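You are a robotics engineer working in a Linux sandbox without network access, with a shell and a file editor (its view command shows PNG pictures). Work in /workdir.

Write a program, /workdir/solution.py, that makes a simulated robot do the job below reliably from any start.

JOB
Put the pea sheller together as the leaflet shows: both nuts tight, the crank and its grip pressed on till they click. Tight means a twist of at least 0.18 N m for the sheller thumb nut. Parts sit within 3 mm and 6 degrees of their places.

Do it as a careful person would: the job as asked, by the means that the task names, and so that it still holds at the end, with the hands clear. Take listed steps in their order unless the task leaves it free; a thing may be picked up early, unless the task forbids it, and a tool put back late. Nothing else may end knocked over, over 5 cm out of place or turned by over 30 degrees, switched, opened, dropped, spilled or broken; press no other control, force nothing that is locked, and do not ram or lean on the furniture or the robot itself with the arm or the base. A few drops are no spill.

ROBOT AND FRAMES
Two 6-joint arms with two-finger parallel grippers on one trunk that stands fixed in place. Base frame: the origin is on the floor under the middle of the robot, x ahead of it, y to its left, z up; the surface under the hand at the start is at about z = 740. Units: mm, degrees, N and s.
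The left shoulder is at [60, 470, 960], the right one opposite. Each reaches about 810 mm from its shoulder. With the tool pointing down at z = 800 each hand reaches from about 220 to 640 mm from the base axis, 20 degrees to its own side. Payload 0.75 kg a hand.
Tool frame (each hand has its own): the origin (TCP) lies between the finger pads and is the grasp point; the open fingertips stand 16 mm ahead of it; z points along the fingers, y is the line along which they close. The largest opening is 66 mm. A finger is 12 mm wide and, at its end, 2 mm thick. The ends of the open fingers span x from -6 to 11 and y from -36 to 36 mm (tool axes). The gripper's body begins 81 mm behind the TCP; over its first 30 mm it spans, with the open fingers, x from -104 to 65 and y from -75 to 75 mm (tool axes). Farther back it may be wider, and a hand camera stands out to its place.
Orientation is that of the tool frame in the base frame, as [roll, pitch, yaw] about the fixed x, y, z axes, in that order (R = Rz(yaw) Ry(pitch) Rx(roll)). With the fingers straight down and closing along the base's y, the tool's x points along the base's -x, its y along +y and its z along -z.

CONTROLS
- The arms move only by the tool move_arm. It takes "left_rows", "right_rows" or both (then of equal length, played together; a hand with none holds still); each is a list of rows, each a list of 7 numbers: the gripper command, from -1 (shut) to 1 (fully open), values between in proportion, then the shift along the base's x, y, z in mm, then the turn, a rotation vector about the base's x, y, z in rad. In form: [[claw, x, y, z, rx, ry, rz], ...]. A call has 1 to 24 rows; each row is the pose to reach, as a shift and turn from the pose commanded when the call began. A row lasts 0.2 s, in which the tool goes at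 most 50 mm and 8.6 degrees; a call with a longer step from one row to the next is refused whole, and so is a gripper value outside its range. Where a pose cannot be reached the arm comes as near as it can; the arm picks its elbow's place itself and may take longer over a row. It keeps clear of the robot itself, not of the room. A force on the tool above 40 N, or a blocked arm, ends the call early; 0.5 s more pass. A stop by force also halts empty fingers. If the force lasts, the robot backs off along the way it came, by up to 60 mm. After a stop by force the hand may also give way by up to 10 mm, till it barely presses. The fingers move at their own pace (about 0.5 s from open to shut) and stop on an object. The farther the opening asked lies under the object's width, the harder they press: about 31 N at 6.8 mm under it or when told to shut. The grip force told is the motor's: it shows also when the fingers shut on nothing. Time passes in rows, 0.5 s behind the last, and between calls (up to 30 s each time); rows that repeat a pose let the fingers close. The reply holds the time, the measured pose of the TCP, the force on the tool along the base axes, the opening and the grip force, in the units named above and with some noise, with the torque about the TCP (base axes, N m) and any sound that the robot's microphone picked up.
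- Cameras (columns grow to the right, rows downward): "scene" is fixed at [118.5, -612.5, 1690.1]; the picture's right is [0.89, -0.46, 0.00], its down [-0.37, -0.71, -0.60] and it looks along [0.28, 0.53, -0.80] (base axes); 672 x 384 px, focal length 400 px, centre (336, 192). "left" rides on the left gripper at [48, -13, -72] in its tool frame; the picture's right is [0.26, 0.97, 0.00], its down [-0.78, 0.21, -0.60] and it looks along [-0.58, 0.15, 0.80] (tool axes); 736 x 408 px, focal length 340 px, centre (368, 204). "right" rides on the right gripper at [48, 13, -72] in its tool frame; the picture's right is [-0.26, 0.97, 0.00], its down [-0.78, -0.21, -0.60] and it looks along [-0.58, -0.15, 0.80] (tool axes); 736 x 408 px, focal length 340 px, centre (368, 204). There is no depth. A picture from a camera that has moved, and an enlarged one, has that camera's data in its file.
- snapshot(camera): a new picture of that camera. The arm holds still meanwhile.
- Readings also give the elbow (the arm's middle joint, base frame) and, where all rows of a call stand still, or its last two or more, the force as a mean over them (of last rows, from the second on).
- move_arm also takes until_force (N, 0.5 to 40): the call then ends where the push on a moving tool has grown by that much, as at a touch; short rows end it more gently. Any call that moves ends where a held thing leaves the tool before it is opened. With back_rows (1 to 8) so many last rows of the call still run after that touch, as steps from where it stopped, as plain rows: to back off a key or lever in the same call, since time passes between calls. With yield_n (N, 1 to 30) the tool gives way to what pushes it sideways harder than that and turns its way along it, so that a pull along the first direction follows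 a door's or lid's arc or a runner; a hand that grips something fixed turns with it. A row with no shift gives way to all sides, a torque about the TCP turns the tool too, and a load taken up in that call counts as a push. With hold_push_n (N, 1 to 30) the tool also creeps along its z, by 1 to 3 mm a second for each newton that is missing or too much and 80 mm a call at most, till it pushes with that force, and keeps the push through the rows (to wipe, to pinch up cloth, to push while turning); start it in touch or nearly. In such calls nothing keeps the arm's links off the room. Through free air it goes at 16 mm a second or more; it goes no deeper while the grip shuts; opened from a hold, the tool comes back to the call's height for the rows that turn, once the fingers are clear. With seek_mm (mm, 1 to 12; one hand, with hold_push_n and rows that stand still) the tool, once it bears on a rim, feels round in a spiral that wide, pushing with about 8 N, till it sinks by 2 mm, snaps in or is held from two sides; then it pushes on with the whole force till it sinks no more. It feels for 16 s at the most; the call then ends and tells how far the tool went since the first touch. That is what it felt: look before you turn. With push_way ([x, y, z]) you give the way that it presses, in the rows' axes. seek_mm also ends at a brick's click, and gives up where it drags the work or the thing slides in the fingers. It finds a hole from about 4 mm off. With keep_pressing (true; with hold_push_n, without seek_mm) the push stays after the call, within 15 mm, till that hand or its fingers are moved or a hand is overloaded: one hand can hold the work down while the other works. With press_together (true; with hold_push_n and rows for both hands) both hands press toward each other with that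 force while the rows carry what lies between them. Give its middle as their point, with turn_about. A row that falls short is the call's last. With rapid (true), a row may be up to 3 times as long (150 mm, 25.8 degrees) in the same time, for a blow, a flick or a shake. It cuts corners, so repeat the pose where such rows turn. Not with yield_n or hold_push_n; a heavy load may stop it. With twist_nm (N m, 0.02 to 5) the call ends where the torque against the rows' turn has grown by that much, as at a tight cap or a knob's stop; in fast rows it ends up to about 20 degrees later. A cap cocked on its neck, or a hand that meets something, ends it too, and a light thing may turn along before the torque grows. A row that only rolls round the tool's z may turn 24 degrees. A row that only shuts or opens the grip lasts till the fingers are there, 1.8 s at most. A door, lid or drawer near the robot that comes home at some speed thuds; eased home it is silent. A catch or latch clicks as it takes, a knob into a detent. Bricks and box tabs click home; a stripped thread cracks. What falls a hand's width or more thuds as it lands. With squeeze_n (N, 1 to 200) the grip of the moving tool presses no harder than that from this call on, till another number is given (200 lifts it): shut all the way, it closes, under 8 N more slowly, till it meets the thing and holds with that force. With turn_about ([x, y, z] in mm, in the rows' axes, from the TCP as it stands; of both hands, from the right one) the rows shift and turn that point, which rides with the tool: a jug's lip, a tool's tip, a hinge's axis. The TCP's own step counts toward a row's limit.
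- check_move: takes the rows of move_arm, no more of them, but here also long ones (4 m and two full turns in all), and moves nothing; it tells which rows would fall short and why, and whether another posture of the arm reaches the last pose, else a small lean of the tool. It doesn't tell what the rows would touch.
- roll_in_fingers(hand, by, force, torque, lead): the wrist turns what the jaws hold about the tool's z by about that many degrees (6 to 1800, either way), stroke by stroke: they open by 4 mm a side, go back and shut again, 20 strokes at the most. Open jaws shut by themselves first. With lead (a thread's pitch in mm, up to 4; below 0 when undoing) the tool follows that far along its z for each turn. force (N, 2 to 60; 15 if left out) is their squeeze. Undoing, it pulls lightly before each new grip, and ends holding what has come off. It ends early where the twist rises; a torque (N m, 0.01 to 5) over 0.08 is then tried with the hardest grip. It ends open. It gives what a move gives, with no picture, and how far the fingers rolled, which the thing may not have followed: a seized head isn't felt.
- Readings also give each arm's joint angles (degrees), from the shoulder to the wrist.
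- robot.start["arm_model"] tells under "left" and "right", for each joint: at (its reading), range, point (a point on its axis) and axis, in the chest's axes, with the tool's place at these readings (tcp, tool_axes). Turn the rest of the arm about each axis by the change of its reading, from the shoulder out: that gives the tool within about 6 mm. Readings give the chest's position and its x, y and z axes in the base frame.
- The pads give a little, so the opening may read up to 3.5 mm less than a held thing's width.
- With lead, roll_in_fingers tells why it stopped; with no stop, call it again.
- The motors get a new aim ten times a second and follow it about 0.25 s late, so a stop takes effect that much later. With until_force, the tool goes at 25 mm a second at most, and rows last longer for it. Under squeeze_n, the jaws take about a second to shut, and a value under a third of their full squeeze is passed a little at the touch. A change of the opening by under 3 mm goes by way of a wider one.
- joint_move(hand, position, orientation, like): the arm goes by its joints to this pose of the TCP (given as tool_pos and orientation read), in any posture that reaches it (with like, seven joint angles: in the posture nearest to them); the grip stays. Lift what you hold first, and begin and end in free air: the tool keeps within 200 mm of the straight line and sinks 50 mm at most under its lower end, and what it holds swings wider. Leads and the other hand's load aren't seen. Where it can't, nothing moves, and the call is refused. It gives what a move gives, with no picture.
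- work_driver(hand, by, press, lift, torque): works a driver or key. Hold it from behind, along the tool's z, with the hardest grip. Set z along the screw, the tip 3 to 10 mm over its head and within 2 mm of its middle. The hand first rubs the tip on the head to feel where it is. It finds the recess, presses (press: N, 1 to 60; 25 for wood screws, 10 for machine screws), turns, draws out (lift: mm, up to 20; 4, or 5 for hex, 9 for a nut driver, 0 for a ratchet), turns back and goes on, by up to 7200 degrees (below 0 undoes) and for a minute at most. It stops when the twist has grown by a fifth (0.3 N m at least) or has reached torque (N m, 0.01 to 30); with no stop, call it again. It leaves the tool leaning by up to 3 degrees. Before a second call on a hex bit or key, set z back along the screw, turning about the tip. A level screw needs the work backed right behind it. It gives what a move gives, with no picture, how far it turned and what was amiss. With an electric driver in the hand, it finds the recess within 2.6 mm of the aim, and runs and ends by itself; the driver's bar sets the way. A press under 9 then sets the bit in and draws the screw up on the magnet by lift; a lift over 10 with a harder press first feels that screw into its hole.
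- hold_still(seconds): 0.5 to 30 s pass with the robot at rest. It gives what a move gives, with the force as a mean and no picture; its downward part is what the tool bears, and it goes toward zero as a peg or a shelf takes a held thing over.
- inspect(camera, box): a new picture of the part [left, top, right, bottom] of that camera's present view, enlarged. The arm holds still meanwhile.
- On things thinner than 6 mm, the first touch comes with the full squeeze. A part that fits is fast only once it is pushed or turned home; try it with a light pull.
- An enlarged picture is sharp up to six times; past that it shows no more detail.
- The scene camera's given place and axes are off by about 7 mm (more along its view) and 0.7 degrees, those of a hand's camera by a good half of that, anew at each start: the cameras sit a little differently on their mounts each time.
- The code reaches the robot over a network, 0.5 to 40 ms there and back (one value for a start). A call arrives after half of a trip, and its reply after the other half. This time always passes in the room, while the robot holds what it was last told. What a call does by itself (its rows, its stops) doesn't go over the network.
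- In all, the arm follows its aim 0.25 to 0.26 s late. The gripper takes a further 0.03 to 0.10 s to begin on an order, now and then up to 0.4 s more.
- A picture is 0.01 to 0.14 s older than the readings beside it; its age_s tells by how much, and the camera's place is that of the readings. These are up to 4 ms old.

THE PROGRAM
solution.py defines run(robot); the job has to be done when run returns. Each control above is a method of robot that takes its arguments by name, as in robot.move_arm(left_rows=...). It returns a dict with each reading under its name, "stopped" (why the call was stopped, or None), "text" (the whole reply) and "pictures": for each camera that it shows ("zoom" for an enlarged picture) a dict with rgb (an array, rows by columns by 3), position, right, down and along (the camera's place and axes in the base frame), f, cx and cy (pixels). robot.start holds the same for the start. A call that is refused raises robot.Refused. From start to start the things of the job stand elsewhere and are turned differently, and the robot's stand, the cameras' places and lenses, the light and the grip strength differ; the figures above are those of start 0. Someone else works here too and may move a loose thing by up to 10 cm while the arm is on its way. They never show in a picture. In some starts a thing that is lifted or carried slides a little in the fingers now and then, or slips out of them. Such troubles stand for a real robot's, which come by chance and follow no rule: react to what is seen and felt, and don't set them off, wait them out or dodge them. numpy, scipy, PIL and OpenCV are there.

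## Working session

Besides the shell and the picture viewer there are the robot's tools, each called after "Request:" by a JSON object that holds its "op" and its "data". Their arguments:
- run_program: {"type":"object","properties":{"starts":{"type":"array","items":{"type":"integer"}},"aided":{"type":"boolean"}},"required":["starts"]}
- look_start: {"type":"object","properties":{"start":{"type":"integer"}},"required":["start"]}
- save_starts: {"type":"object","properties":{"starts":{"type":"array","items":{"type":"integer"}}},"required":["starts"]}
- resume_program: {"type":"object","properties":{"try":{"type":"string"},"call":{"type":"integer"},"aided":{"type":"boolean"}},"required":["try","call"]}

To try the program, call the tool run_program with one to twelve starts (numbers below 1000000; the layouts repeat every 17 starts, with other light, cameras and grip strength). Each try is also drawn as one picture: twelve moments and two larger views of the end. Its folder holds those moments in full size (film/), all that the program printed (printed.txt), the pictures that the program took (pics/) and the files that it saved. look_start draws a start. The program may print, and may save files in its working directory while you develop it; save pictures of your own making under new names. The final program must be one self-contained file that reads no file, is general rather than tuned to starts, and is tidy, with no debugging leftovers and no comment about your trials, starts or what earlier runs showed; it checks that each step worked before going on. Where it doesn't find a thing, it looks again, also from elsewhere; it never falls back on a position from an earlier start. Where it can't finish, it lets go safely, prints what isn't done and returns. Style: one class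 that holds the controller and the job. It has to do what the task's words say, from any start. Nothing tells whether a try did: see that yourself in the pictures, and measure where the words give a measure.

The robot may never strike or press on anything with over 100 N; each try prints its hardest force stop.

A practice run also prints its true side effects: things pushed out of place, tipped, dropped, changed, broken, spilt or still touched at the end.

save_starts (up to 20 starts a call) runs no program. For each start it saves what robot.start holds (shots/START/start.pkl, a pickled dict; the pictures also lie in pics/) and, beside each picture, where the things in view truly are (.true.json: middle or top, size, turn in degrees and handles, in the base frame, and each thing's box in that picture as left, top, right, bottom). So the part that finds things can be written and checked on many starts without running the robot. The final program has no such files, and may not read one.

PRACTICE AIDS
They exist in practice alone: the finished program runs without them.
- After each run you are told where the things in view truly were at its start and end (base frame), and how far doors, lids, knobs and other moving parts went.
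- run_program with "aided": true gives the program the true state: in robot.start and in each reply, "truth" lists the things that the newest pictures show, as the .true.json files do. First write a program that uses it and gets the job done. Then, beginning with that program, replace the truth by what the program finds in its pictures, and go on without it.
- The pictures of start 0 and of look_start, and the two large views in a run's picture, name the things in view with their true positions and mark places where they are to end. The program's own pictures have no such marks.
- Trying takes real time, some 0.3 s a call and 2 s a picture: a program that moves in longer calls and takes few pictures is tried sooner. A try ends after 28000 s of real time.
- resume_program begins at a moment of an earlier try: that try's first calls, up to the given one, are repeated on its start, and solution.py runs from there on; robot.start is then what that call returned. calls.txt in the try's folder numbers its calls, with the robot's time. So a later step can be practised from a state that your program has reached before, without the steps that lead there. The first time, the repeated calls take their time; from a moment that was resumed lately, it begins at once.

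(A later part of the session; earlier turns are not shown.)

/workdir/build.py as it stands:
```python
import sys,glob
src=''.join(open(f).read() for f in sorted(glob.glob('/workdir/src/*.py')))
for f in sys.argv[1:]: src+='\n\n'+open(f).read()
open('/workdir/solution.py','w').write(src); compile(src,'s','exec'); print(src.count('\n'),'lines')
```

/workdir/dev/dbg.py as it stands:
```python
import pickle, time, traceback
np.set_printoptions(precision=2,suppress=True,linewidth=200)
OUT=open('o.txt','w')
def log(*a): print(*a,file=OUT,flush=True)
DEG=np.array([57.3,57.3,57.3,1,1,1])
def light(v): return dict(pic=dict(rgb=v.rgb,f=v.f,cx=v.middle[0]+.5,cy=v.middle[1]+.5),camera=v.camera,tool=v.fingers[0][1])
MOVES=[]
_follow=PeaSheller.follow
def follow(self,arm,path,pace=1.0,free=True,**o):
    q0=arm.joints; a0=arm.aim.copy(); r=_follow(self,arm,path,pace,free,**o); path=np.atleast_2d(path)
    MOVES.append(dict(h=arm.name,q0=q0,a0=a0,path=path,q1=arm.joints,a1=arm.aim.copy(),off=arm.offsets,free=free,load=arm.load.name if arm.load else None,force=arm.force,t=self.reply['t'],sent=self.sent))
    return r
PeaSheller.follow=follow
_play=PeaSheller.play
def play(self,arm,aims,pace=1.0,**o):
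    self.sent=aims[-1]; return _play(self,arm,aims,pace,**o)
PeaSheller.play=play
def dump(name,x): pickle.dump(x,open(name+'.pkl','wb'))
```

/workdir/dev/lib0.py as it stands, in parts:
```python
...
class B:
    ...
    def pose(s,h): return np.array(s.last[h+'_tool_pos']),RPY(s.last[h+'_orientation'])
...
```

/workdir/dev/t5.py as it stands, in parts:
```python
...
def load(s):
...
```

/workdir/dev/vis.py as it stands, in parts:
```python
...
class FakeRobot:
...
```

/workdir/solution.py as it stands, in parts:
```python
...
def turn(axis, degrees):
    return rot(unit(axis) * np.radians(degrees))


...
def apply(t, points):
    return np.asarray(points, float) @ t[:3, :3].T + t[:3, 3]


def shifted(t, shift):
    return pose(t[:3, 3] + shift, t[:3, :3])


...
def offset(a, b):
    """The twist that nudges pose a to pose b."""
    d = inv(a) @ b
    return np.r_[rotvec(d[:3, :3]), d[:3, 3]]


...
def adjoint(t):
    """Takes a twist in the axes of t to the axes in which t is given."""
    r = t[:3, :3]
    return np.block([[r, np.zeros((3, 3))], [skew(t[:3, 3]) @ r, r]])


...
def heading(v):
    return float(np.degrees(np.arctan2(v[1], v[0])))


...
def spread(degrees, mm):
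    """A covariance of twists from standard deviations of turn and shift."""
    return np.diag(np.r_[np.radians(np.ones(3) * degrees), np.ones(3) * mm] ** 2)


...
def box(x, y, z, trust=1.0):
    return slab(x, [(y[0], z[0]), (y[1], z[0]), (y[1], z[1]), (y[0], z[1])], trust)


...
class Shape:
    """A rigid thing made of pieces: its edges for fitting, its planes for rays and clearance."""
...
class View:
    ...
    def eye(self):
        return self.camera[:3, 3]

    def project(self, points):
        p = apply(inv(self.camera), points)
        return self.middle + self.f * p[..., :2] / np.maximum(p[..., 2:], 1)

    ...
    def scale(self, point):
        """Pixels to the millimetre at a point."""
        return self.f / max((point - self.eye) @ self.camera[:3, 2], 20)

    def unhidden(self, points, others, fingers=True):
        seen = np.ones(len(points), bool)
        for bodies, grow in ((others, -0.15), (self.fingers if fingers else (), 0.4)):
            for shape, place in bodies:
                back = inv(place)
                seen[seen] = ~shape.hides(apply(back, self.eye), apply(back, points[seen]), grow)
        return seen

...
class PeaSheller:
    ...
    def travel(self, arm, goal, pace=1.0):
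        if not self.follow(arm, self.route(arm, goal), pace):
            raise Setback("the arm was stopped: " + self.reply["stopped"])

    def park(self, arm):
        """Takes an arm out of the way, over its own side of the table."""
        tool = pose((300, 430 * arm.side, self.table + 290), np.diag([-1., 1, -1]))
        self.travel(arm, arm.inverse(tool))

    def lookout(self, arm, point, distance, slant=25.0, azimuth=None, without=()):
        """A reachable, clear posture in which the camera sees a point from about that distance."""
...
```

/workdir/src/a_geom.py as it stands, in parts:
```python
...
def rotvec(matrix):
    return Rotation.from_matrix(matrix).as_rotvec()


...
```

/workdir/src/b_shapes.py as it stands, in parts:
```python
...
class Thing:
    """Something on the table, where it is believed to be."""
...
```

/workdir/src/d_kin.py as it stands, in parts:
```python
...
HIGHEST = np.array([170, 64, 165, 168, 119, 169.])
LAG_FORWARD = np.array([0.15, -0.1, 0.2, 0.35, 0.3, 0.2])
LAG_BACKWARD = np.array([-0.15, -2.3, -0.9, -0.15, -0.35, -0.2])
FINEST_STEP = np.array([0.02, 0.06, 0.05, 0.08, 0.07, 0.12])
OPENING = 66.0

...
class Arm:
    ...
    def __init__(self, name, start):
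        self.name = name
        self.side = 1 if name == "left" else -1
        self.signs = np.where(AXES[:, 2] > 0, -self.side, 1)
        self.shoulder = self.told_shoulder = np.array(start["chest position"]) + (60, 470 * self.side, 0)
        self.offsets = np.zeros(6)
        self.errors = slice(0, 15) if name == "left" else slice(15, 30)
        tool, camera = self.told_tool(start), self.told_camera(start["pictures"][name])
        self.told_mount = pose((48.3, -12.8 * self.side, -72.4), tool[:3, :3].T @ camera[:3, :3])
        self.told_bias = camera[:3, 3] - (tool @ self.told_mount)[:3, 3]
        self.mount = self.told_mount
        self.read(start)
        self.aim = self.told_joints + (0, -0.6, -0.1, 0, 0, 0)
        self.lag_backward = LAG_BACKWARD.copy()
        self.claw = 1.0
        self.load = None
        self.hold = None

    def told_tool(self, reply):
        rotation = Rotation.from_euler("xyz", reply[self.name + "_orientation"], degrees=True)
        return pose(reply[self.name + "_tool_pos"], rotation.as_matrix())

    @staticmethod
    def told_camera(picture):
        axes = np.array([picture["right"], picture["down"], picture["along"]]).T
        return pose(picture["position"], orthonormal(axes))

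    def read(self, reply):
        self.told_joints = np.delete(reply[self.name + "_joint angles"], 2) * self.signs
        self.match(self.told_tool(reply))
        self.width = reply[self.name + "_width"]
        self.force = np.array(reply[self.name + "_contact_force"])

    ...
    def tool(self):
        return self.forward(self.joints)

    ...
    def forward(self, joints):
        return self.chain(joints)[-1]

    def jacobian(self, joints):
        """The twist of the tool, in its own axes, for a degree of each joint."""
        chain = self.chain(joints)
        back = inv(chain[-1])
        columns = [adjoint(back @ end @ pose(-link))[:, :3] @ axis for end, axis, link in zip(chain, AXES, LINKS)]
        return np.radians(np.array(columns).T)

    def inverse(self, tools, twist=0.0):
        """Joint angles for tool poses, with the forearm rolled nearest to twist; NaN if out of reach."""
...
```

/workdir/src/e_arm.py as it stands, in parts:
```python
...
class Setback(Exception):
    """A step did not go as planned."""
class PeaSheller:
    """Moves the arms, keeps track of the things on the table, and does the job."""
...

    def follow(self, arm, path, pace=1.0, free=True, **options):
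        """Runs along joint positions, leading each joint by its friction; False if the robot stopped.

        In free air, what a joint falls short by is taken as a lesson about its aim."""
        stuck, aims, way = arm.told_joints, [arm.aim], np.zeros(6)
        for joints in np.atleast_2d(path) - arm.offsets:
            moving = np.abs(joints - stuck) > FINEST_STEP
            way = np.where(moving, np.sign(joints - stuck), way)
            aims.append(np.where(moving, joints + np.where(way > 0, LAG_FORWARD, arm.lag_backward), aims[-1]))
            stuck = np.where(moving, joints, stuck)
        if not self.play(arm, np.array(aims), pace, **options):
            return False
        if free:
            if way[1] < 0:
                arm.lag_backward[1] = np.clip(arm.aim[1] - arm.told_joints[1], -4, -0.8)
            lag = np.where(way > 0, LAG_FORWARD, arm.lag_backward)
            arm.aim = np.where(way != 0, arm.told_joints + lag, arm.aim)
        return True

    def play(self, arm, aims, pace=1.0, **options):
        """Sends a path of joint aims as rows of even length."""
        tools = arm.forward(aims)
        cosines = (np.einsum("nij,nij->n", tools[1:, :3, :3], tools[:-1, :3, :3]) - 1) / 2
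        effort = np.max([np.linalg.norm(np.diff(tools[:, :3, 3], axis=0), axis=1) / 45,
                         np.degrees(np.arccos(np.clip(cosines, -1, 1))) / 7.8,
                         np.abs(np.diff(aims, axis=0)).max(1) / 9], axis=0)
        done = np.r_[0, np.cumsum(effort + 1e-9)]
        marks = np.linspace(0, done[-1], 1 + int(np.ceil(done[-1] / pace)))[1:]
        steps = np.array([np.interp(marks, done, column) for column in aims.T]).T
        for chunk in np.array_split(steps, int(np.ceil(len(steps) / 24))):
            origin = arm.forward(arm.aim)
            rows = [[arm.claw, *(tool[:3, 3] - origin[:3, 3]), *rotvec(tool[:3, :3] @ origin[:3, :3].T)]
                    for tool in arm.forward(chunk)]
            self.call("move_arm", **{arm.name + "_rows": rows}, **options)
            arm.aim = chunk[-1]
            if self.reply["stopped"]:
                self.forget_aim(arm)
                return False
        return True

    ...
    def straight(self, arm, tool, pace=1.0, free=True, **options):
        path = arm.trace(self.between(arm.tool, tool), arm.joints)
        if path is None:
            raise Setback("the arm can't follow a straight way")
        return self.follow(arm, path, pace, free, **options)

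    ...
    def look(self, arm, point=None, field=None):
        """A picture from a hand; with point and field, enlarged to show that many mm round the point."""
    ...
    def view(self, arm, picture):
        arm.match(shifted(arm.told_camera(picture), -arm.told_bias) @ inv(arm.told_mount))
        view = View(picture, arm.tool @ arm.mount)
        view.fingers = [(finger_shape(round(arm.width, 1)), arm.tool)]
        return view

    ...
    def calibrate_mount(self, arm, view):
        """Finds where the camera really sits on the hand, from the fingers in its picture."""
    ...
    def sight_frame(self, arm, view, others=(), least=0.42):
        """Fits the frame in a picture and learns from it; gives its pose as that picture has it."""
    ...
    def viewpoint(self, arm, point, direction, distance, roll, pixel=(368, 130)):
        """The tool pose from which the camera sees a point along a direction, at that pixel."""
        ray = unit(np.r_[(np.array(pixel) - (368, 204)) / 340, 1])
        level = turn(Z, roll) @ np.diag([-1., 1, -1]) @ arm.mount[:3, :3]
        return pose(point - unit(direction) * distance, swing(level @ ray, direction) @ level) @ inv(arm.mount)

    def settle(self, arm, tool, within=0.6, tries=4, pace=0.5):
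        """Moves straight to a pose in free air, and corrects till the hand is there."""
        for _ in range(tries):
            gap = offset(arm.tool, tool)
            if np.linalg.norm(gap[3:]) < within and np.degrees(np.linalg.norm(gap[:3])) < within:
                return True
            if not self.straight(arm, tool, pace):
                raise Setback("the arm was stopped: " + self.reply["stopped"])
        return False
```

```bash
cd /workdir && cat runs/010_start12/o.txt | cut -c1-200 && python3 - <<'E'
exec(open('dev/vis.py').read())
M=pickle.load(open('runs/012_start1/moves.pkl','rb'))
j=PeaSheller(FakeRobot(1)); a=j.arms[0]
M=[m for m in M if m['h']=='left']
C=None
for k,m in enumerate(M):
    A0,A1=a.forward(m['a0']),a.forward(m['sent'])
    if C is None: C=A0
    C=pose(C[:3,3]+A1[:3,3]-A0[:3,3],A1[:3,:3]@A0[:3,:3].T@C[:3,:3])
    q=m['q1']-m['off']; qc=a.inverse(C,q[3]); T=a.forward(q)
    if 4<k<60: print(k,'dq',(m['q1']-m['q0']).round(1),'e',qc-q,'cart',(C[:3,3]-T[:3,3]).round(1),np.degrees(rotvec(C[:3,:3]@T[:3,:3].T)).round(1))
E
```

```text
J 0 0.04 [0.   0.01 0.14 0.15 0.16 0.17 0.29 0.29 0.29 0.3  0.4  0.41 0.42 0.5  0.51 0.51] others [0.51 0.16 0.19 0.05 0.1  0.22]
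   dist [0.   0.1  1.34 1.43 1.53 1.63 2.7  2.81 2.82 2.94 3.86 3.98 4.1  4.71 4.81 4.86]
J 1 0.06 [ 0.01 -0.01  0.09  0.25  0.19  0.25  0.3   0.29  0.34  0.29  0.33  0.68  0.78  0.79  0.79  0.8 ] others [0.12 0.82 0.33 0.17 0.47 0.18]
   dist [0.24 0.58 0.81 2.1  2.31 2.5  2.77 3.08 3.37 3.92 4.2  7.82 8.51 8.71 8.91 9.01]
J 1 -0.06 [-0.   -0.03  0.01  0.02 -0.03 -0.11 -0.13 -0.18 -0.52 -0.52 -0.52 -0.62 -0.64 -0.63 -0.64 -0.88] others [0.08 0.9  0.33 0.18 0.38 0.23]
   dist [ 0.14  0.36  0.86  1.08  1.36  1.62  1.95  2.42  5.58  5.77  6.07  6.29  6.63  6.9   7.24 10.09]
J 2 0.06 [0.07 0.12 0.15 0.42 0.44 0.49 0.62 0.52 0.5  0.53 0.58 0.69 0.66 1.   1.22 1.11] others [0.07 0.41 1.22 0.43 0.35 0.16]
   dist [0.93 0.9  0.95 1.96 2.01 2.31 2.6  2.89 2.84 2.87 2.95 3.41 3.54 4.5  5.5  5.53]
J 4 0.08 [ 0.   -0.04 -0.06 -0.05  0.65  0.53  0.52  0.6   0.92  0.85  0.85  0.87  1.16  1.43  1.35  1.39] others [0.04 0.27 0.56 0.38 1.49 0.37]
   dist [1.36 1.55 1.64 2.08 4.35 4.3  4.38 4.51 5.27 5.2  5.25 5.22 6.39 6.88 6.84 6.81]
J 3 0.08 [0.08 0.08 0.36 0.36 0.36 0.35 0.37 0.53 0.74 0.74 0.74 1.1  1.09 1.17 1.17 1.18] others [0.06 0.31 0.21 1.18 0.43 0.16]
   dist [0.2  0.3  1.14 1.21 1.27 1.4  1.48 2.67 3.12 3.18 3.18 4.19 4.39 4.5  4.5  4.48]
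ramp [ 0.25  0.44 -1.36  0.11  0.72  0.24] [ 0.11  0.37 -1.31  0.22  0.47 -0.05]
ramp [ 0.09  0.45 -1.09  0.54  0.78  0.22] [ 0.07  0.4  -1.13  0.33  0.69  0.18]
ramp [ 0.22  0.26 -0.86  0.24  0.54  0.33] [ 0.18  0.19 -0.93  0.22  0.54  0.32]
ramp [-0.15 -1.34 -1.43  0.12 -0.18  0.02] [-0.11 -1.3  -1.33  0.13 -0.19  0.04]
ramp [-0.18 -2.22 -1.65 -0.05 -0.01  0.17] [-0.06 -2.12 -1.62 -0.13  0.04  0.3 ]
ramp [-0.07 -2.02 -1.86 -0.   -0.05  0.08] [-0.04 -1.8  -1.75 -0.05  0.14  0.26]
dither [ 0.03 -1.34 -1.61  0.17  0.33  0.22] [ -1.26   1.39 -22.33]
dither [ 0.02 -0.5  -1.51  0.07  0.2   0.22] [ -3.82   1.98 -13.22]
dither [ 0.08 -1.27 -1.52  0.17  0.15  0.22] [ -1.46   1.89 -21.23]
dither [ 0.02 -0.39 -1.63  0.09  0.05  0.21] [ -4.72   2.38 -12.92]
dither [ 0.21 -0.94 -1.61  0.06  0.28  0.39] [ -1.36   2.79 -18.53]
dither [ 0.07 -0.67 -1.37  0.33  0.08  0.01] [ -3.12   3.08 -14.22]
5 dq [ -0.5  42.7 -18.    5.9 -20.9  -5.6] e [-0.18  0.79 -1.83  0.6   0.37 -0.17] cart [ 8.7 -1.1  2.7] [ 0.4 -0.8 -0.2]
6 dq [  5.3   5.3  -3.   -5.5  -5.7 101.2] e [ 0.01 -0.11 -0.17  0.09 -1.2  -0.05] cart [ 5.5 -0.3  1.9] [-0.1 -1.5 -0.1]
7 dq [-0.   5.6  2.8 -0.  -8.1 -0.2] e [-0.02 -0.11  0.65 -0.19 -1.15 -0.11] cart [-0.2 -0.8 -1.7] [-0.2 -0.6  0.2]
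8 dq [ 0.1  0.1 -0.5 -0.8 -0.1  0.6] e [-0.09 -1.84 -0.09  0.23 -1.06 -0.43] cart [ 9.4 -1.1 15. ] [-0.2 -3.   0.2]
9 dq [-0.2  0.   1.1  0.8 -0.  -0.6] e [-0.3  -2.    0.27  0.36 -0.31 -0.54] cart [ 5.  -1.9 14.3] [ 0.  -2.1 -0. ]
10 dq [ 0.2 -0.  -1.3 -0.9  0.6  0.5] e [-0.11 -2.14 -0.21  0.43 -0.77 -0.29] cart [10.1 -0.8 17.9] [ 0.  -3.2 -0.1]
11 dq [-0.2  1.1  1.5  1.2 -2.5 -0.4] e [-0.3   0.19  0.14  0.34 -0.98 -0.5 ] cart [ 1.7 -1.8 -1.9] [ 0.1 -0.7 -0.1]
12 dq [ 0.2  0.7 -1.5 -1.   0.9  0.5] e [-0.1  -0.29 -0.11  0.22 -0.78 -0.36] cart [ 4.4 -0.7  2.8] [ 0.  -1.2  0.1]
13 dq [-0.2 -0.2  1.3  0.6 -0.8 -0.4] e [-0.35 -2.56  0.55  0.55 -1.05 -0.69] cart [ 7.6 -2.3 17.8] [ 0.  -3.1 -0.1]
14 dq [ 0.1 -0.3 -0.7 -0.3  0.6 -0. ] e [-0.06 -2.54 -0.23  0.14 -0.65 -0.68] cart [11.3 -1.3 21. ] [-0.3 -3.4  0.5]
15 dq [-0.3 -0.8  1.1  0.8  0.   0.1] e [-0.21 -2.36  0.19  0.2  -0.36 -0.06] cart [ 6.8 -1.9 17.5] [-0.1 -2.5 -0.3]
16 dq [ 0.2  0.  -1.2 -0.9  0.6  0.4] e [ 0.01 -0.14 -0.33  0.22 -0.66 -0.24] cart [5.  0.1 2.6] [ 0.  -1.1  0.1]
17 dq [-0.1  0.1  0.7  0.6 -0.8 -0.1] e [-0.29 -0.11  0.59  0.7  -0.85 -0.77] cart [-0.8 -0.5 -1.4] [ 0.4 -0.4 -0. ]
18 dq [-0.2  0.1 -0.5  0.5  0.9 -0.5] e [-0.1  -0.22 -0.14  0.2  -0.61 -0.26] cart [ 3.7 -0.8  2.3] [ 0. -1.  0.]
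19 dq [ 0.1  1.3  0.9 -0.6 -2.   0.2] e [ 0.05  0.07  0.55  0.25 -1.33 -0.12] cart [ 0.6  0.8 -2.5] [ 0.1 -0.7 -0. ]
20 dq [ 0.1  0.2 -0.6  0.  -0.3  0.3] e [-0.02  0.01 -0.32  0.23 -1.1  -0.19] cart [ 6.1 -0.3  1.4] [-0.  -1.4 -0. ]
21 dq [-0.1  0.1  0.6 -0.1  0.3  0.2] e [-0.29 -0.06  0.4   0.27 -0.53 -0.39] cart [-0.9 -1.6 -1. ] [ 0.1 -0.2 -0.1]
22 dq [ 0.1 -0.  -0.9  0.6  0.1 -0.5] e [-0.07 -2.18 -0.15  0.26 -1.42 -0.34] cart [12.7 -1.4 18.1] [-0.2 -3.8  0. ]
23 dq [-0.3 -0.3  0.6 -0.5  1.  -0.2] e [-0.3  -2.48  0.73 -0.03 -0.84 -0.25] cart [ 5.4 -3.  16.3] [-0.3 -2.6 -0.1]
24 dq [ 0.2 -0.3 -0.4  0.3 -0.5  1. ] e [-0.07 -2.5  -0.15  0.42 -1.07 -0.56] cart [12.3 -0.8 20.6] [-0.1 -3.8  0.2]
25 dq [-0.  -0.1  0.5 -0.   0.6 -0.8] e [-0.44 -2.37  0.58  0.43 -0.59 -0.78] cart [ 5.1 -2.9 16. ] [ 0.  -2.4  0. ]
26 dq [-0.3  0.1 -0.7  0.2 -0.1 -0.2] e [-0.24  0.04 -0.17  0.24 -1.29 -0.04] cart [ 5.4 -2.   0.6] [-0.  -1.4 -0.4]
27 dq [ 0.2  1.5  0.6 -0.4 -1.8  0.5] e [ 0.09  0.1   0.74  0.02 -1.14 -0.23] cart [-1.6  0.8 -3.5] [-0.1 -0.3  0.3]
28 dq [-0.   0.2 -0.5  0.4  0.5 -0.6] e [ 0.14 -0.1  -0.03  0.27 -0.85 -0.25] cart [3.6 1.2 1. ] [ 0.1 -1.   0.2]
29 dq [-0.1 -8.5 -0.9 -0.4  9.4 -0.1] e [-0.16 -2.59 -0.15  0.04 -0.7  -0.42] cart [ 8.5 -2.  20.9] [-0.3 -3.4  0.2]
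30 dq [  7.2  -0.9   8.2  10.   28.3 -15.6] e [ 0.31 -2.06  0.34  0.5  -0.12 -0.16] cart [ 2.1  3.4 10.1] [ 0.5 -1.9  0.1]
31 dq [  8.5 -30.4  31.8  -9.8 -37.5  16.7] e [-0.15 -1.52  0.51 -0.1  -1.14 -0.21] cart [ 3.1 -0.5  5.1] [ 0.3 -2.1  0.1]
32 dq [ -0.9   9.2   2.8   0.4 -11.7  -1.1] e [-0.36  0.4   0.4   0.55 -1.04 -0.77] cart [-0.3 -0.8 -2.9] [ 0.3 -0.2 -0.1]
33 dq [ 0.   0.4  0.1  0.3  0.5 -0.5] e [-0.01  0.28  0.32  0.36 -0.75 -0.38] cart [-0.7  0.4 -2.2] [ 0.2 -0.1  0.1]
34 dq [ 0.4 -0.  -0.5 -1.  -0.7  1.2] e [-0.33 -1.35 -0.31  0.7  -1.04 -0.82] cart [9.4 1.3 7.6] [ 0.8 -2.6 -0.1]
35 dq [-0.7  0.   0.7  1.4  0.5 -1.4] e [-0.22 -1.42  0.46  0.61 -0.56 -0.65] cart [2.1 0.4 5. ] [ 0.5 -1.5 -0.1]
36 dq [ 0.6  2.7  0.1 -0.9 -3.2  0.9] e [-0.12 -0.05  0.42  0.42 -0.99 -0.54] cart [ 0.3  0.1 -0.8] [ 0.3 -0.6  0. ]
37 dq [-0.6 -0.3  0.   1.2  0.3 -1.1] e [-0.01 -1.88  0.4   0.07 -0.44 -0.15] cart [3.6 0.6 7.4] [ 0.3 -1.9  0.1]
38 dq [ 0.7 -0.2  0.  -1.2 -0.2  1.2] e [ 0.04 -1.79  0.38 -0.17 -1.02 -0.06] cart [5.4 0.7 7.2] [ 0.3 -2.4  0.2]
39 dq [-0.3 -0.   0.   0.3  0.5 -0.2] e [-0.24  0.06  0.36  0.31 -0.79 -0.57] cart [-0.1 -0.7 -1.2] [ 0.2 -0.4  0. ]
40 dq [ 0.4  0.7 -0.  -0.5 -1.4  0.3] e [-0.29  0.13  0.31  0.79 -1.26 -1.02] cart [ 1.7  0.1 -1.3] [ 0.5 -0.8  0. ]
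41 dq [-0.7  0.   0.1  0.7  0.  -1.3] e [-0.27  0.1   0.2   0.1  -0.41 -0.14] cart [-0.2 -1.2 -1. ] [ 0.  -0.1 -0.2]
42 dq [ 0.5  0.1 -0.8 -0.7  0.6  1.3] e [-0.16  0.   -0.01  0.07 -0.86 -0.17] cart [ 3.1 -0.2  0.1] [ 0.1 -0.9 -0.1]
43 dq [-0.2 -0.   1.   0.2 -0.7  0. ] e [-0.51 -1.66  0.73  0.89 -1.24 -1.11] cart [ 3.5 -0.5  5.6] [ 0.7 -2.1 -0.2]
44 dq [-0.3  2.4 -0.2  0.7 -2.7 -0.7] e [-0.27  0.27 -0.27  0.49 -1.13 -0.89] cart [ 5.4  0.2 -0.3] [ 0.3 -1.1  0.2]
45 dq [ 0.3  0.1  0.6 -0.7  0.2  0.2] e [-0.03  0.31  0.39  0.2  -0.64 -0.36] cart [-1.9 -0.2 -2.3] [0.  0.1 0.1]
46 dq [-0.1 -0.  -0.9  0.7 -0.1 -0.1] e [-0.31  0.34 -0.26  0.31 -1.33 -0.26] cart [ 5.8 -0.3 -0.7] [ 0.3 -1.2 -0.4]
47 dq [ 0.   0.1  1.  -0.6 -0.4  0.4] e [-0.34  0.33  0.32 -0.04 -0.95 -0.48] cart [-0.  -1.8 -2.2] [-0.  -0.3  0.2]
48 dq [-2.1 -5.2 -2.2  0.   6.9 -2.3] e [-0.42 -1.81 -0.04  0.68 -0.8  -0.9 ] cart [7.8 0.2 8.8] [ 0.6 -2.6 -0.1]
49 dq [-0.1 -0.5  1.  -0.  -0.2  0.1] e [-0.41 -1.57  0.74  0.89 -1.38 -1.  ] cart [ 3.3 -0.   5.1] [ 0.7 -2.2 -0.2]
50 dq [-0.1  0.2 -0.4  0.7  0.1 -0.6] e [ 0.01  0.29 -0.28  0.33 -0.72 -0.39] cart [ 3.9  1.  -0.3] [ 0.2 -0.7  0.1]
51 dq [ 0.2  0.2  0.5 -1.2  0.   0.6] e [-0.08  0.08  0.41  0.43 -0.77 -0.58] cart [-0.8  0.3 -1.5] [ 0.2 -0.3  0.1]
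52 dq [-0.1  2.2  0.   1.  -3.1  0. ] e [-0.34  0.35  0.36  0.61 -1.21 -0.72] cart [ 0.6 -0.7 -2.4] [ 0.3 -0.5 -0.2]
53 dq [ 0.4  0.1  0.1 -1.2  0.1  0.2] e [-0.42  0.26  0.28  0.85 -0.47 -1.41] cart [-1.1 -0.6 -1.9] [0.4 0.1 0.3]
54 dq [-0.6 -0.3 -0.6  1.5  0.6 -1. ] e [-0.44 -1.38 -0.15  0.64 -0.94 -0.81] cart [ 8.4 -0.1  7.1] [ 0.5 -2.5 -0.2]
55 dq [ 0.4  0.2  0.8 -1.1 -1.1  1. ] e [-0.25  0.39  0.61  0.39 -1.03 -0.65] cart [-2.3 -0.9 -3.4] [ 0.1 -0.   0. ]
56 dq [-0.4  0.7 -0.9  0.8  0.2 -0.6] e [-0.22  0.2   0.09  0.44 -1.15 -0.68] cart [ 2.8 -0.2 -1. ] [ 0.2 -0.8  0. ]
57 dq [ 0.5 -0.3  1.2 -1.3  0.   1.3] e [-0.13 -1.34  0.62  0.75 -1.26 -1.18] cart [3.3 1.  4.4] [ 0.6 -1.9  0.4]
58 dq [-0.1  0.  -0.8  1.2 -0.4 -1.3] e [-0.5   0.36 -0.31  0.94 -1.1  -1.24] cart [ 5.5 -0.3 -0.5] [ 0.5 -1.  -0.1]
59 dq [-0.2  0.1  0.6 -0.6  0.4  0.2] e [-0.36  0.49  0.38  0.59 -0.79 -0.63] cart [-1.5 -0.9 -3.1] [ 0.2  0.1 -0.3]
```

```bash
cd /workdir
python3 - <<'E'
s=open('src/d_kin.py').read()
s=s.replace('''LAG_FORWARD = np.array([0.15, -0.1, 0.2, 0.35, 0.3, 0.2])
LAG_BACKWARD = np.array([-0.15, -2.3, -0.9, -0.15, -0.35, -0.2])
FINEST_STEP = np.array([0.02, 0.06, 0.05, 0.08, 0.07, 0.12])
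''','''JERKINESS = np.array([0.07, 0.15, 0.14, 0.2, 0.14, 0.2])
''').replace('''        self.lag_backward = LAG_BACKWARD.copy()
''','''        self.sag = np.array([0, 0.1, 0, 0, 0, 0])
''').replace('''    @staticmethod
    def slack(''','''    def lead(self, joints, way):
        """How far the aims must lie from the joints to move them forward (1), back (-1) or not at all (0)."""
        reach = np.linalg.norm((self.forward(joints)[..., :3, 3] - self.shoulder)[..., :2], axis=-1)
        friction = np.multiply.outer(np.ones_like(reach), [0.08, 0, 0.36, 0.1, 0.27, 0.1])
        friction[..., 1] = 0.45 + 0.0017 * reach
        return self.sag + friction * (way - np.eye(6)[1])

    @staticmethod
    def slack(''')
open('src/d_kin.py','w').write(s)
s=open('src/e_arm.py').read()
a=s.index('    def follow('); b=s.index('    def play(')
s=s[:a]+'''    def follow(self, arm, path, pace=1.0, free=True, **options):
        """Runs along joint positions, leading each joint by its friction; False if the robot stopped.

        In free air, what a joint falls short by is taken as a lesson about its sag."""
        path = np.atleast_2d(path) - arm.offsets
        first = stuck = arm.told_joints
        ways = [np.zeros(6)]
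        for joints in path:
            moving = np.abs(joints - stuck) > JERKINESS / 3
            ways.append(np.where(moving, np.sign(joints - stuck), ways[-1]))
            stuck = np.where(moving, joints, stuck)
        if not self.play(arm, np.vstack([arm.aim, path + arm.lead(path, np.array(ways[1:]))]), pace, **options):
            return False
        if free:
            trust = np.where(np.abs(path[-1] - first).max() > 8, 1.0, 0.7 * np.abs(ways[-1]))
            arm.sag = arm.sag + trust * (path[-1] - arm.told_joints)
        return True

'''+s[b:]
a=s.index('    def settle(')
s=s[:a]+'''    def settle(self, arm, tool, spot=(0, 0, 10), way=Z, across=0.6, along=1.5, degrees=1.0, tries=8):
        """Corrects in free air till a spot of the hand is where that tool pose puts it.

        Each try moves only those joints that gain more than their jerks are likely to cost."""
        lengthwise = np.outer(way, way)
        weights = np.zeros((6, 6))
        weights[:3, :3] = np.degrees(1) / degrees * np.eye(3)
        weights[3:, 3:] = (lengthwise / along + (np.eye(3) - lengthwise) / across) @ tool[:3, :3]
        weights = weights @ adjoint(pose(-np.asarray(spot, float)))
        for attempt in range(tries + 1):
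            gap = weights @ offset(arm.tool, tool)
            miss = max(np.linalg.norm(gap[:3]), np.linalg.norm(gap[3:]))
            if miss < 1 + 0.05 * attempt or attempt == tries:
                return miss < 2
            effect, best = weights @ arm.jacobian(arm.joints), (np.inf, None)
            for chosen in list(itertools.product((0, 1), repeat=6))[1:]:
                some = effect * chosen
                step = np.linalg.solve(some.T @ some + 0.05 * np.eye(6), some.T @ gap)
                cost = np.sum((some @ step - gap) ** 2) + 0.5 * np.sum((some * JERKINESS) ** 2)
                best = min(best, (cost, step), key=lambda pair: pair[0])
            if not self.follow(arm, arm.joints + best[1], 0.3):
                raise Setback("the arm was stopped: " + self.reply["stopped"])
'''
open('src/e_arm.py','w').write(s)
E
cat > dev/e4.py <<'E'
def run(robot):
    j=PeaSheller(robot); L,R=j.arms; shots=[]
    try:
        for a in j.arms: j.calibrate_mount(a,j.view(a,robot.start['pictures'][a.name]))
        t=[t for t in robot.start['truth'] if t['name']=='sheller frame'][0]
        j.frame=pose((*t['centre'][:2],740),turn(Z,t['yaw'])); j.doubt[30:,30:]=spread([.05,.05,3],[8,8,1])
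        j.things.append(Thing('leaflet',Shape(box((680,900),(-400,500),(740,1070)),50),pose()))
        j.things.append(Thing('stuff',Shape(box((250,900),(-700,700),(740,800)),50),pose()))
        j.park(R); seen={}
        for a in (L,R):
            for az,sl,d in ((-30,40,320),(-100,35,280),(30,30,280),(170,15,290)):
                q=j.lookout(a,apply(j.frame,(0,0,60)),d,sl,az*a.side)
                if q is None: log('none'); continue
                j.travel(a,q); v=j.look(a); d=light(v); f=j.sight_frame(a,v); shots.append(dict(d,kind='frame',h=a.name,score=f.score,q=a.told_joints))
                log(a.name,round(f.score,2),a.offsets,offset(a.told_mount,a.mount)*DEG,a.shoulder,j.frame[:3,3],heading(j.frame[:3,0]))
            for x,y,sl in ((360,110,12),(590,110,30),(600,330,28),(600,550,28),(360,550,10),(360,330,10)):
                P=np.array([x,y*a.side+50,740.]); away=heading(P-a.shoulder)*.5
                for more in (0,8,16,24):
                    q=a.inverse(j.viewpoint(a,P,turn(Z,away)@turn(Y,-sl-more)@-Z,370,away-10*a.side))
                    if a.slack(q)>3: break
                else: log('unreachable',x,y); continue
                j.travel(a,q); v=j.look(a); shots.append(dict(light(v),kind='survey',h=a.name))
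                truth=robot.hold_still(seconds=.5).get('truth',[]); a.read(j.reply)
                for t in truth:
                    P=np.array(t['centre']); key=(t['name'],*t['centre']); px=v.project(P); shots[-1].setdefault('truth',[]).append(t)
                    if max(t['size'])>190 or seen.get(key,0)>=2 or not ((px>25)&(px<v.size-25)).all() or not v.unhidden(P[None],())[0] or v.scale(P)<.75: continue
                    seen[key]=seen.get(key,0)+1; shots.append(dict(light(j.look(a,P,max(t['size'])*.9+45)),kind='zoom',h=a.name,thing=t))
            j.park(a)
        a=L; rng=np.random.default_rng(1); T0=pose((380,150,960),turn(Y,-10)@np.diag([-1.,1,-1])); j.travel(a,a.inverse(T0))
        for k in range(6):
            T=shifted(T0,rng.normal(size=3)*(4,4,0)); j.straight(a,shifted(T,(0,0,25))); j.straight(a,T,.5); e0=a.tool[:3,3]-T[:3,3]; n=len(MOVES); j.settle(a,T); e1=a.tool[:3,3]-T[:3,3]; n=len(MOVES)-n
            j.straight(a,shifted(T,(0,0,-6)),.2,False); log('settle',e0,n,e1,a.tool[:3,3]-T[:3,3])
    except Exception: log(traceback.format_exc())
    dump('shots',shots); dump('moves',MOVES); dump('state',dict(frame=j.frame,arms=[a.__dict__ for a in j.arms]))
E
sed -i 's/^def dump(name,x): .*/def dump(name,x): pickle.dump(x,open(name+".pkl","wb"))/' dev/dbg.py; python3 build.py dev/dbg.py dev/e4.py; df -h . | tail -1
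```

```text
1009 lines
/dev/vda        252G  1.8G   80G   3% /
```

Request:
{"op": "run_program", "data": {"starts": [0,8,10,14], "aided": true}}

```text
start 0: the program ran to its end; ended at 27 s after 32 calls; force stops 0; side effects: none; picture: runs/013_start0/film.png
truly, at the start (base frame, mm): sheller frame middle [366.0, 42.0, 822.0], turned 86.0 degrees; bronze bearing fork middle [443.0, 428.0, 773.0], turned -78.0 degrees; black pressure block middle [278.0, 320.0, 757.0], turned 76.0 degrees; roller spring middle [336.0, 244.0, 758.0], turned 102.0 degrees; tin pod guide middle [513.0, -118.0, 754.0], turned 3.0 degrees; bronze bearing fork middle [374.0, 163.0, 764.0], turned -1.0 degrees; black pressure block middle [519.0, 229.0, 761.0], turned -68.0 degrees; roller spring middle [349.0, 510.0, 749.0], turned -177.0 degrees; tin pod guide middle [565.0, -230.0, 763.0], turned -90.0 degrees; white pea catcher middle [319.0, -194.0, 764.0], turned 77.0 degrees; yellow hull catcher middle [557.0, 61.0, 755.0], turned 71.0 degrees; green drive roller middle [565.0, 328.0, 766.0], turned -176.0 degrees; cream top roller middle [500.0, 340.0, 766.0], turned -167.0 degrees; blue bridge plate middle [475.0, -442.0, 759.0], turned 62.0 degrees; sheller thumb nut middle [494.0, 170.0, 753.0], turned -76.0 degrees; sheller thumb nut middle [469.0, 234.0, 757.0], turned -173.0 degrees
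truly, at the end (base frame, mm): sheller frame middle [366.0, 42.0, 822.0], turned 86.0 degrees; bronze bearing fork middle [443.0, 428.0, 773.0], turned -78.0 degrees; black pressure block middle [278.0, 320.0, 757.0], turned 76.0 degrees; tin pod guide middle [513.0, -118.0, 754.0], turned 3.0 degrees; black pressure block middle [519.0, 229.0, 761.0], turned -68.0 degrees; tin pod guide middle [565.0, -230.0, 763.0], turned -90.0 degrees; white pea catcher middle [319.0, -194.0, 764.0], turned 77.0 degrees; yellow hull catcher middle [557.0, 61.0, 755.0], turned 71.0 degrees; green drive roller middle [565.0, 328.0, 766.0], turned -176.0 degrees; cream top roller middle [500.0, 340.0, 766.0], turned -167.0 degrees; blue bridge plate middle [475.0, -442.0, 759.0], turned 62.0 degrees; sheller thumb nut middle [494.0, 170.0, 753.0], turned -76.0 degrees; sheller thumb nut middle [469.0, 234.0, 757.0], turned -173.0 degrees; sheller crank middle [378.0, -378.0, 763.0], turned 92.0 degrees; black crank grip middle [265.0, -389.0, 760.0], turned 5.0 degrees; sheller roller board middle [450.0, 320.0, 759.0], turned -90.0 degrees

start 8: the program ran to its end; ended at 30 s after 36 calls; force stops 1, the hardest at 40 N; side effects: none; picture: runs/013_start8/film.png
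truly, at the start (base frame, mm): sheller frame middle [445.0, -29.0, 822.0], turned -89.0 degrees; bronze bearing fork middle [348.0, 84.0, 764.0], turned -158.0 degrees; black pressure block middle [736.0, 279.0, 752.0], turned -151.0 degrees; roller spring middle [596.0, 119.0, 747.0], turned 4.0 degrees; tin pod guide middle [519.0, -521.0, 754.0], turned -9.0 degrees; bronze bearing fork middle [586.0, 443.0, 750.0], turned 61.0 degrees; black pressure block middle [494.0, 123.0, 757.0], turned -23.0 degrees; roller spring middle [307.0, 83.0, 749.0], turned -58.0 degrees; tin pod guide middle [523.0, -147.0, 754.0], turned 179.0 degrees; white pea catcher middle [358.0, -255.0, 764.0], turned 176.0 degrees; yellow hull catcher middle [463.0, -247.0, 764.0], turned -90.0 degrees; green drive roller middle [615.0, 278.0, 766.0], turned -179.0 degrees; cream top roller middle [550.0, 290.0, 766.0], turned -169.0 degrees; blue bridge plate middle [376.0, -415.0, 761.0], turned -86.0 degrees; sheller thumb nut middle [469.0, 285.0, 757.0], turned -46.0 degrees; sheller thumb nut middle [668.0, 90.0, 748.0], turned 5.0 degrees
truly, at the end (base frame, mm): sheller frame middle [445.0, -29.0, 822.0], turned -89.0 degrees; bronze bearing fork middle [348.0, 84.0, 764.0], turned -158.0 degrees; black pressure block middle [736.0, 279.0, 752.0], turned -151.0 degrees; roller spring middle [596.0, 119.0, 747.0], turned 4.0 degrees; tin pod guide middle [519.0, -521.0, 754.0], turned -9.0 degrees; bronze bearing fork middle [586.0, 443.0, 750.0], turned 61.0 degrees; black pressure block middle [494.0, 123.0, 757.0], turned -23.0 degrees; roller spring middle [307.0, 83.0, 749.0], turned -58.0 degrees; tin pod guide middle [523.0, -147.0, 754.0], turned 179.0 degrees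; white pea catcher middle [358.0, -255.0, 764.0], turned 176.0 degrees; yellow hull catcher middle [463.0, -247.0, 764.0], turned -90.0 degrees; green drive roller middle [615.0, 278.0, 766.0], turned -179.0 degrees; cream top roller middle [550.0, 290.0, 766.0], turned -169.0 degrees; blue bridge plate middle [376.0, -415.0, 761.0], turned -86.0 degrees; sheller thumb nut middle [469.0, 285.0, 757.0], turned -46.0 degrees; sheller thumb nut middle [668.0, 90.0, 748.0], turned 5.0 degrees

start 10: the program ran to its end; ended at 112 s after 124 calls; force stops 0; side effects: none; picture: runs/013_start10/film.png
truly, at the start (base frame, mm): sheller frame middle [439.0, 91.0, 822.0], turned 109.0 degrees; bronze bearing fork middle [738.0, 395.0, 764.0], turned -157.0 degrees; black pressure block middle [340.0, 536.0, 750.0], turned 148.0 degrees; roller spring middle [508.0, 226.0, 749.0], turned -99.0 degrees; tin pod guide middle [545.0, -180.0, 763.0], turned -90.0 degrees; bronze bearing fork middle [368.0, 439.0, 773.0], turned -160.0 degrees; black pressure block middle [454.0, 290.0, 761.0], turned 115.0 degrees; roller spring middle [605.0, 188.0, 749.0], turned 58.0 degrees; tin pod guide middle [615.0, -180.0, 763.0], turned -90.0 degrees; white pea catcher middle [331.0, -111.0, 762.0], turned 100.0 degrees; yellow hull catcher middle [468.0, -155.0, 764.0], turned -90.0 degrees; green drive roller middle [615.0, 391.0, 766.0], turned -169.0 degrees; cream top roller middle [550.0, 402.0, 766.0], turned -159.0 degrees; blue bridge plate middle [572.0, -421.0, 757.0], turned -131.0 degrees; sheller thumb nut middle [624.0, 138.0, 748.0], turned 167.0 degrees; sheller thumb nut middle [475.0, 395.0, 757.0], turned 32.0 degrees
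truly, at the end (base frame, mm): sheller frame middle [439.0, 91.0, 822.0], turned 109.0 degrees; bronze bearing fork middle [738.0, 395.0, 764.0], turned -157.0 degrees; black pressure block middle [340.0, 536.0, 750.0], turned 148.0 degrees; roller spring middle [508.0, 226.0, 749.0], turned -99.0 degrees; tin pod guide middle [545.0, -180.0, 763.0], turned -90.0 degrees; bronze bearing fork middle [368.0, 439.0, 773.0], turned -160.0 degrees; black pressure block middle [454.0, 290.0, 761.0], turned 115.0 degrees; roller spring middle [605.0, 188.0, 749.0], turned 58.0 degrees; tin pod guide middle [615.0, -180.0, 763.0], turned -90.0 degrees; white pea catcher middle [331.0, -111.0, 762.0], turned 100.0 degrees; yellow hull catcher middle [468.0, -155.0, 764.0], turned -90.0 degrees; green drive roller middle [615.0, 391.0, 766.0], turned -169.0 degrees; cream top roller middle [550.0, 402.0, 766.0], turned -159.0 degrees; blue bridge plate middle [572.0, -421.0, 757.0], turned -131.0 degrees; sheller thumb nut middle [624.0, 138.0, 748.0], turned 167.0 degrees; sheller thumb nut middle [475.0, 395.0, 757.0], turned 32.0 degrees

start 14: the program ran to its end; ended at 29 s after 30 calls; force stops 0; side effects: none; picture: runs/013_start14/film.png
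truly, at the start (base frame, mm): sheller frame middle [512.0, 165.0, 822.0], turned 149.0 degrees; bronze bearing fork middle [407.0, 629.0, 764.0], turned 135.0 degrees; black pressure block middle [315.0, 348.0, 752.0], turned 103.0 degrees; roller spring middle [465.0, 318.0, 747.0], turned -171.0 degrees; tin pod guide middle [545.0, -80.0, 763.0], turned -90.0 degrees; bronze bearing fork middle [340.0, 213.0, 764.0], turned 121.0 degrees; black pressure block middle [470.0, 443.0, 761.0], turned -82.0 degrees; roller spring middle [333.0, 302.0, 749.0], turned 75.0 degrees; tin pod guide middle [615.0, -80.0, 763.0], turned -90.0 degrees; white pea catcher middle [362.0, -57.0, 764.0], turned -42.0 degrees; yellow hull catcher middle [468.0, -55.0, 764.0], turned -90.0 degrees; green drive roller middle [615.0, 478.0, 766.0], turned 178.0 degrees; cream top roller middle [550.0, 490.0, 766.0], turned -169.0 degrees; blue bridge plate middle [530.0, -285.0, 759.0], turned -66.0 degrees; sheller thumb nut middle [330.0, 562.0, 752.0], turned 64.0 degrees; sheller thumb nut middle [343.0, 430.0, 757.0], turned -2.0 degrees
truly, at the end (base frame, mm): sheller frame middle [512.0, 165.0, 822.0], turned 149.0 degrees; bronze bearing fork middle [407.0, 629.0, 764.0], turned 135.0 degrees; black pressure block middle [315.0, 348.0, 752.0], turned 103.0 degrees; tin pod guide middle [545.0, -80.0, 763.0], turned -90.0 degrees; bronze bearing fork middle [340.0, 213.0, 764.0], turned 121.0 degrees; black pressure block middle [470.0, 443.0, 761.0], turned -82.0 degrees; tin pod guide middle [615.0, -80.0, 763.0], turned -90.0 degrees; white pea catcher middle [362.0, -57.0, 764.0], turned -42.0 degrees; yellow hull catcher middle [468.0, -55.0, 764.0], turned -90.0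 degrees; green drive roller middle [615.0, 478.0, 766.0], turned 178.0 degrees; cream top roller middle [550.0, 490.0, 766.0], turned -169.0 degrees; blue bridge plate middle [530.0, -285.0, 759.0], turned -66.0 degrees; sheller thumb nut middle [330.0, 562.0, 752.0], turned 64.0 degrees; sheller thumb nut middle [343.0, 430.0, 757.0], turned -2.0 degrees; sheller crank middle [363.0, -313.0, 754.0], turned 168.0 degrees; black crank grip middle [612.0, -235.0, 769.0], turned -174.0 degrees
```

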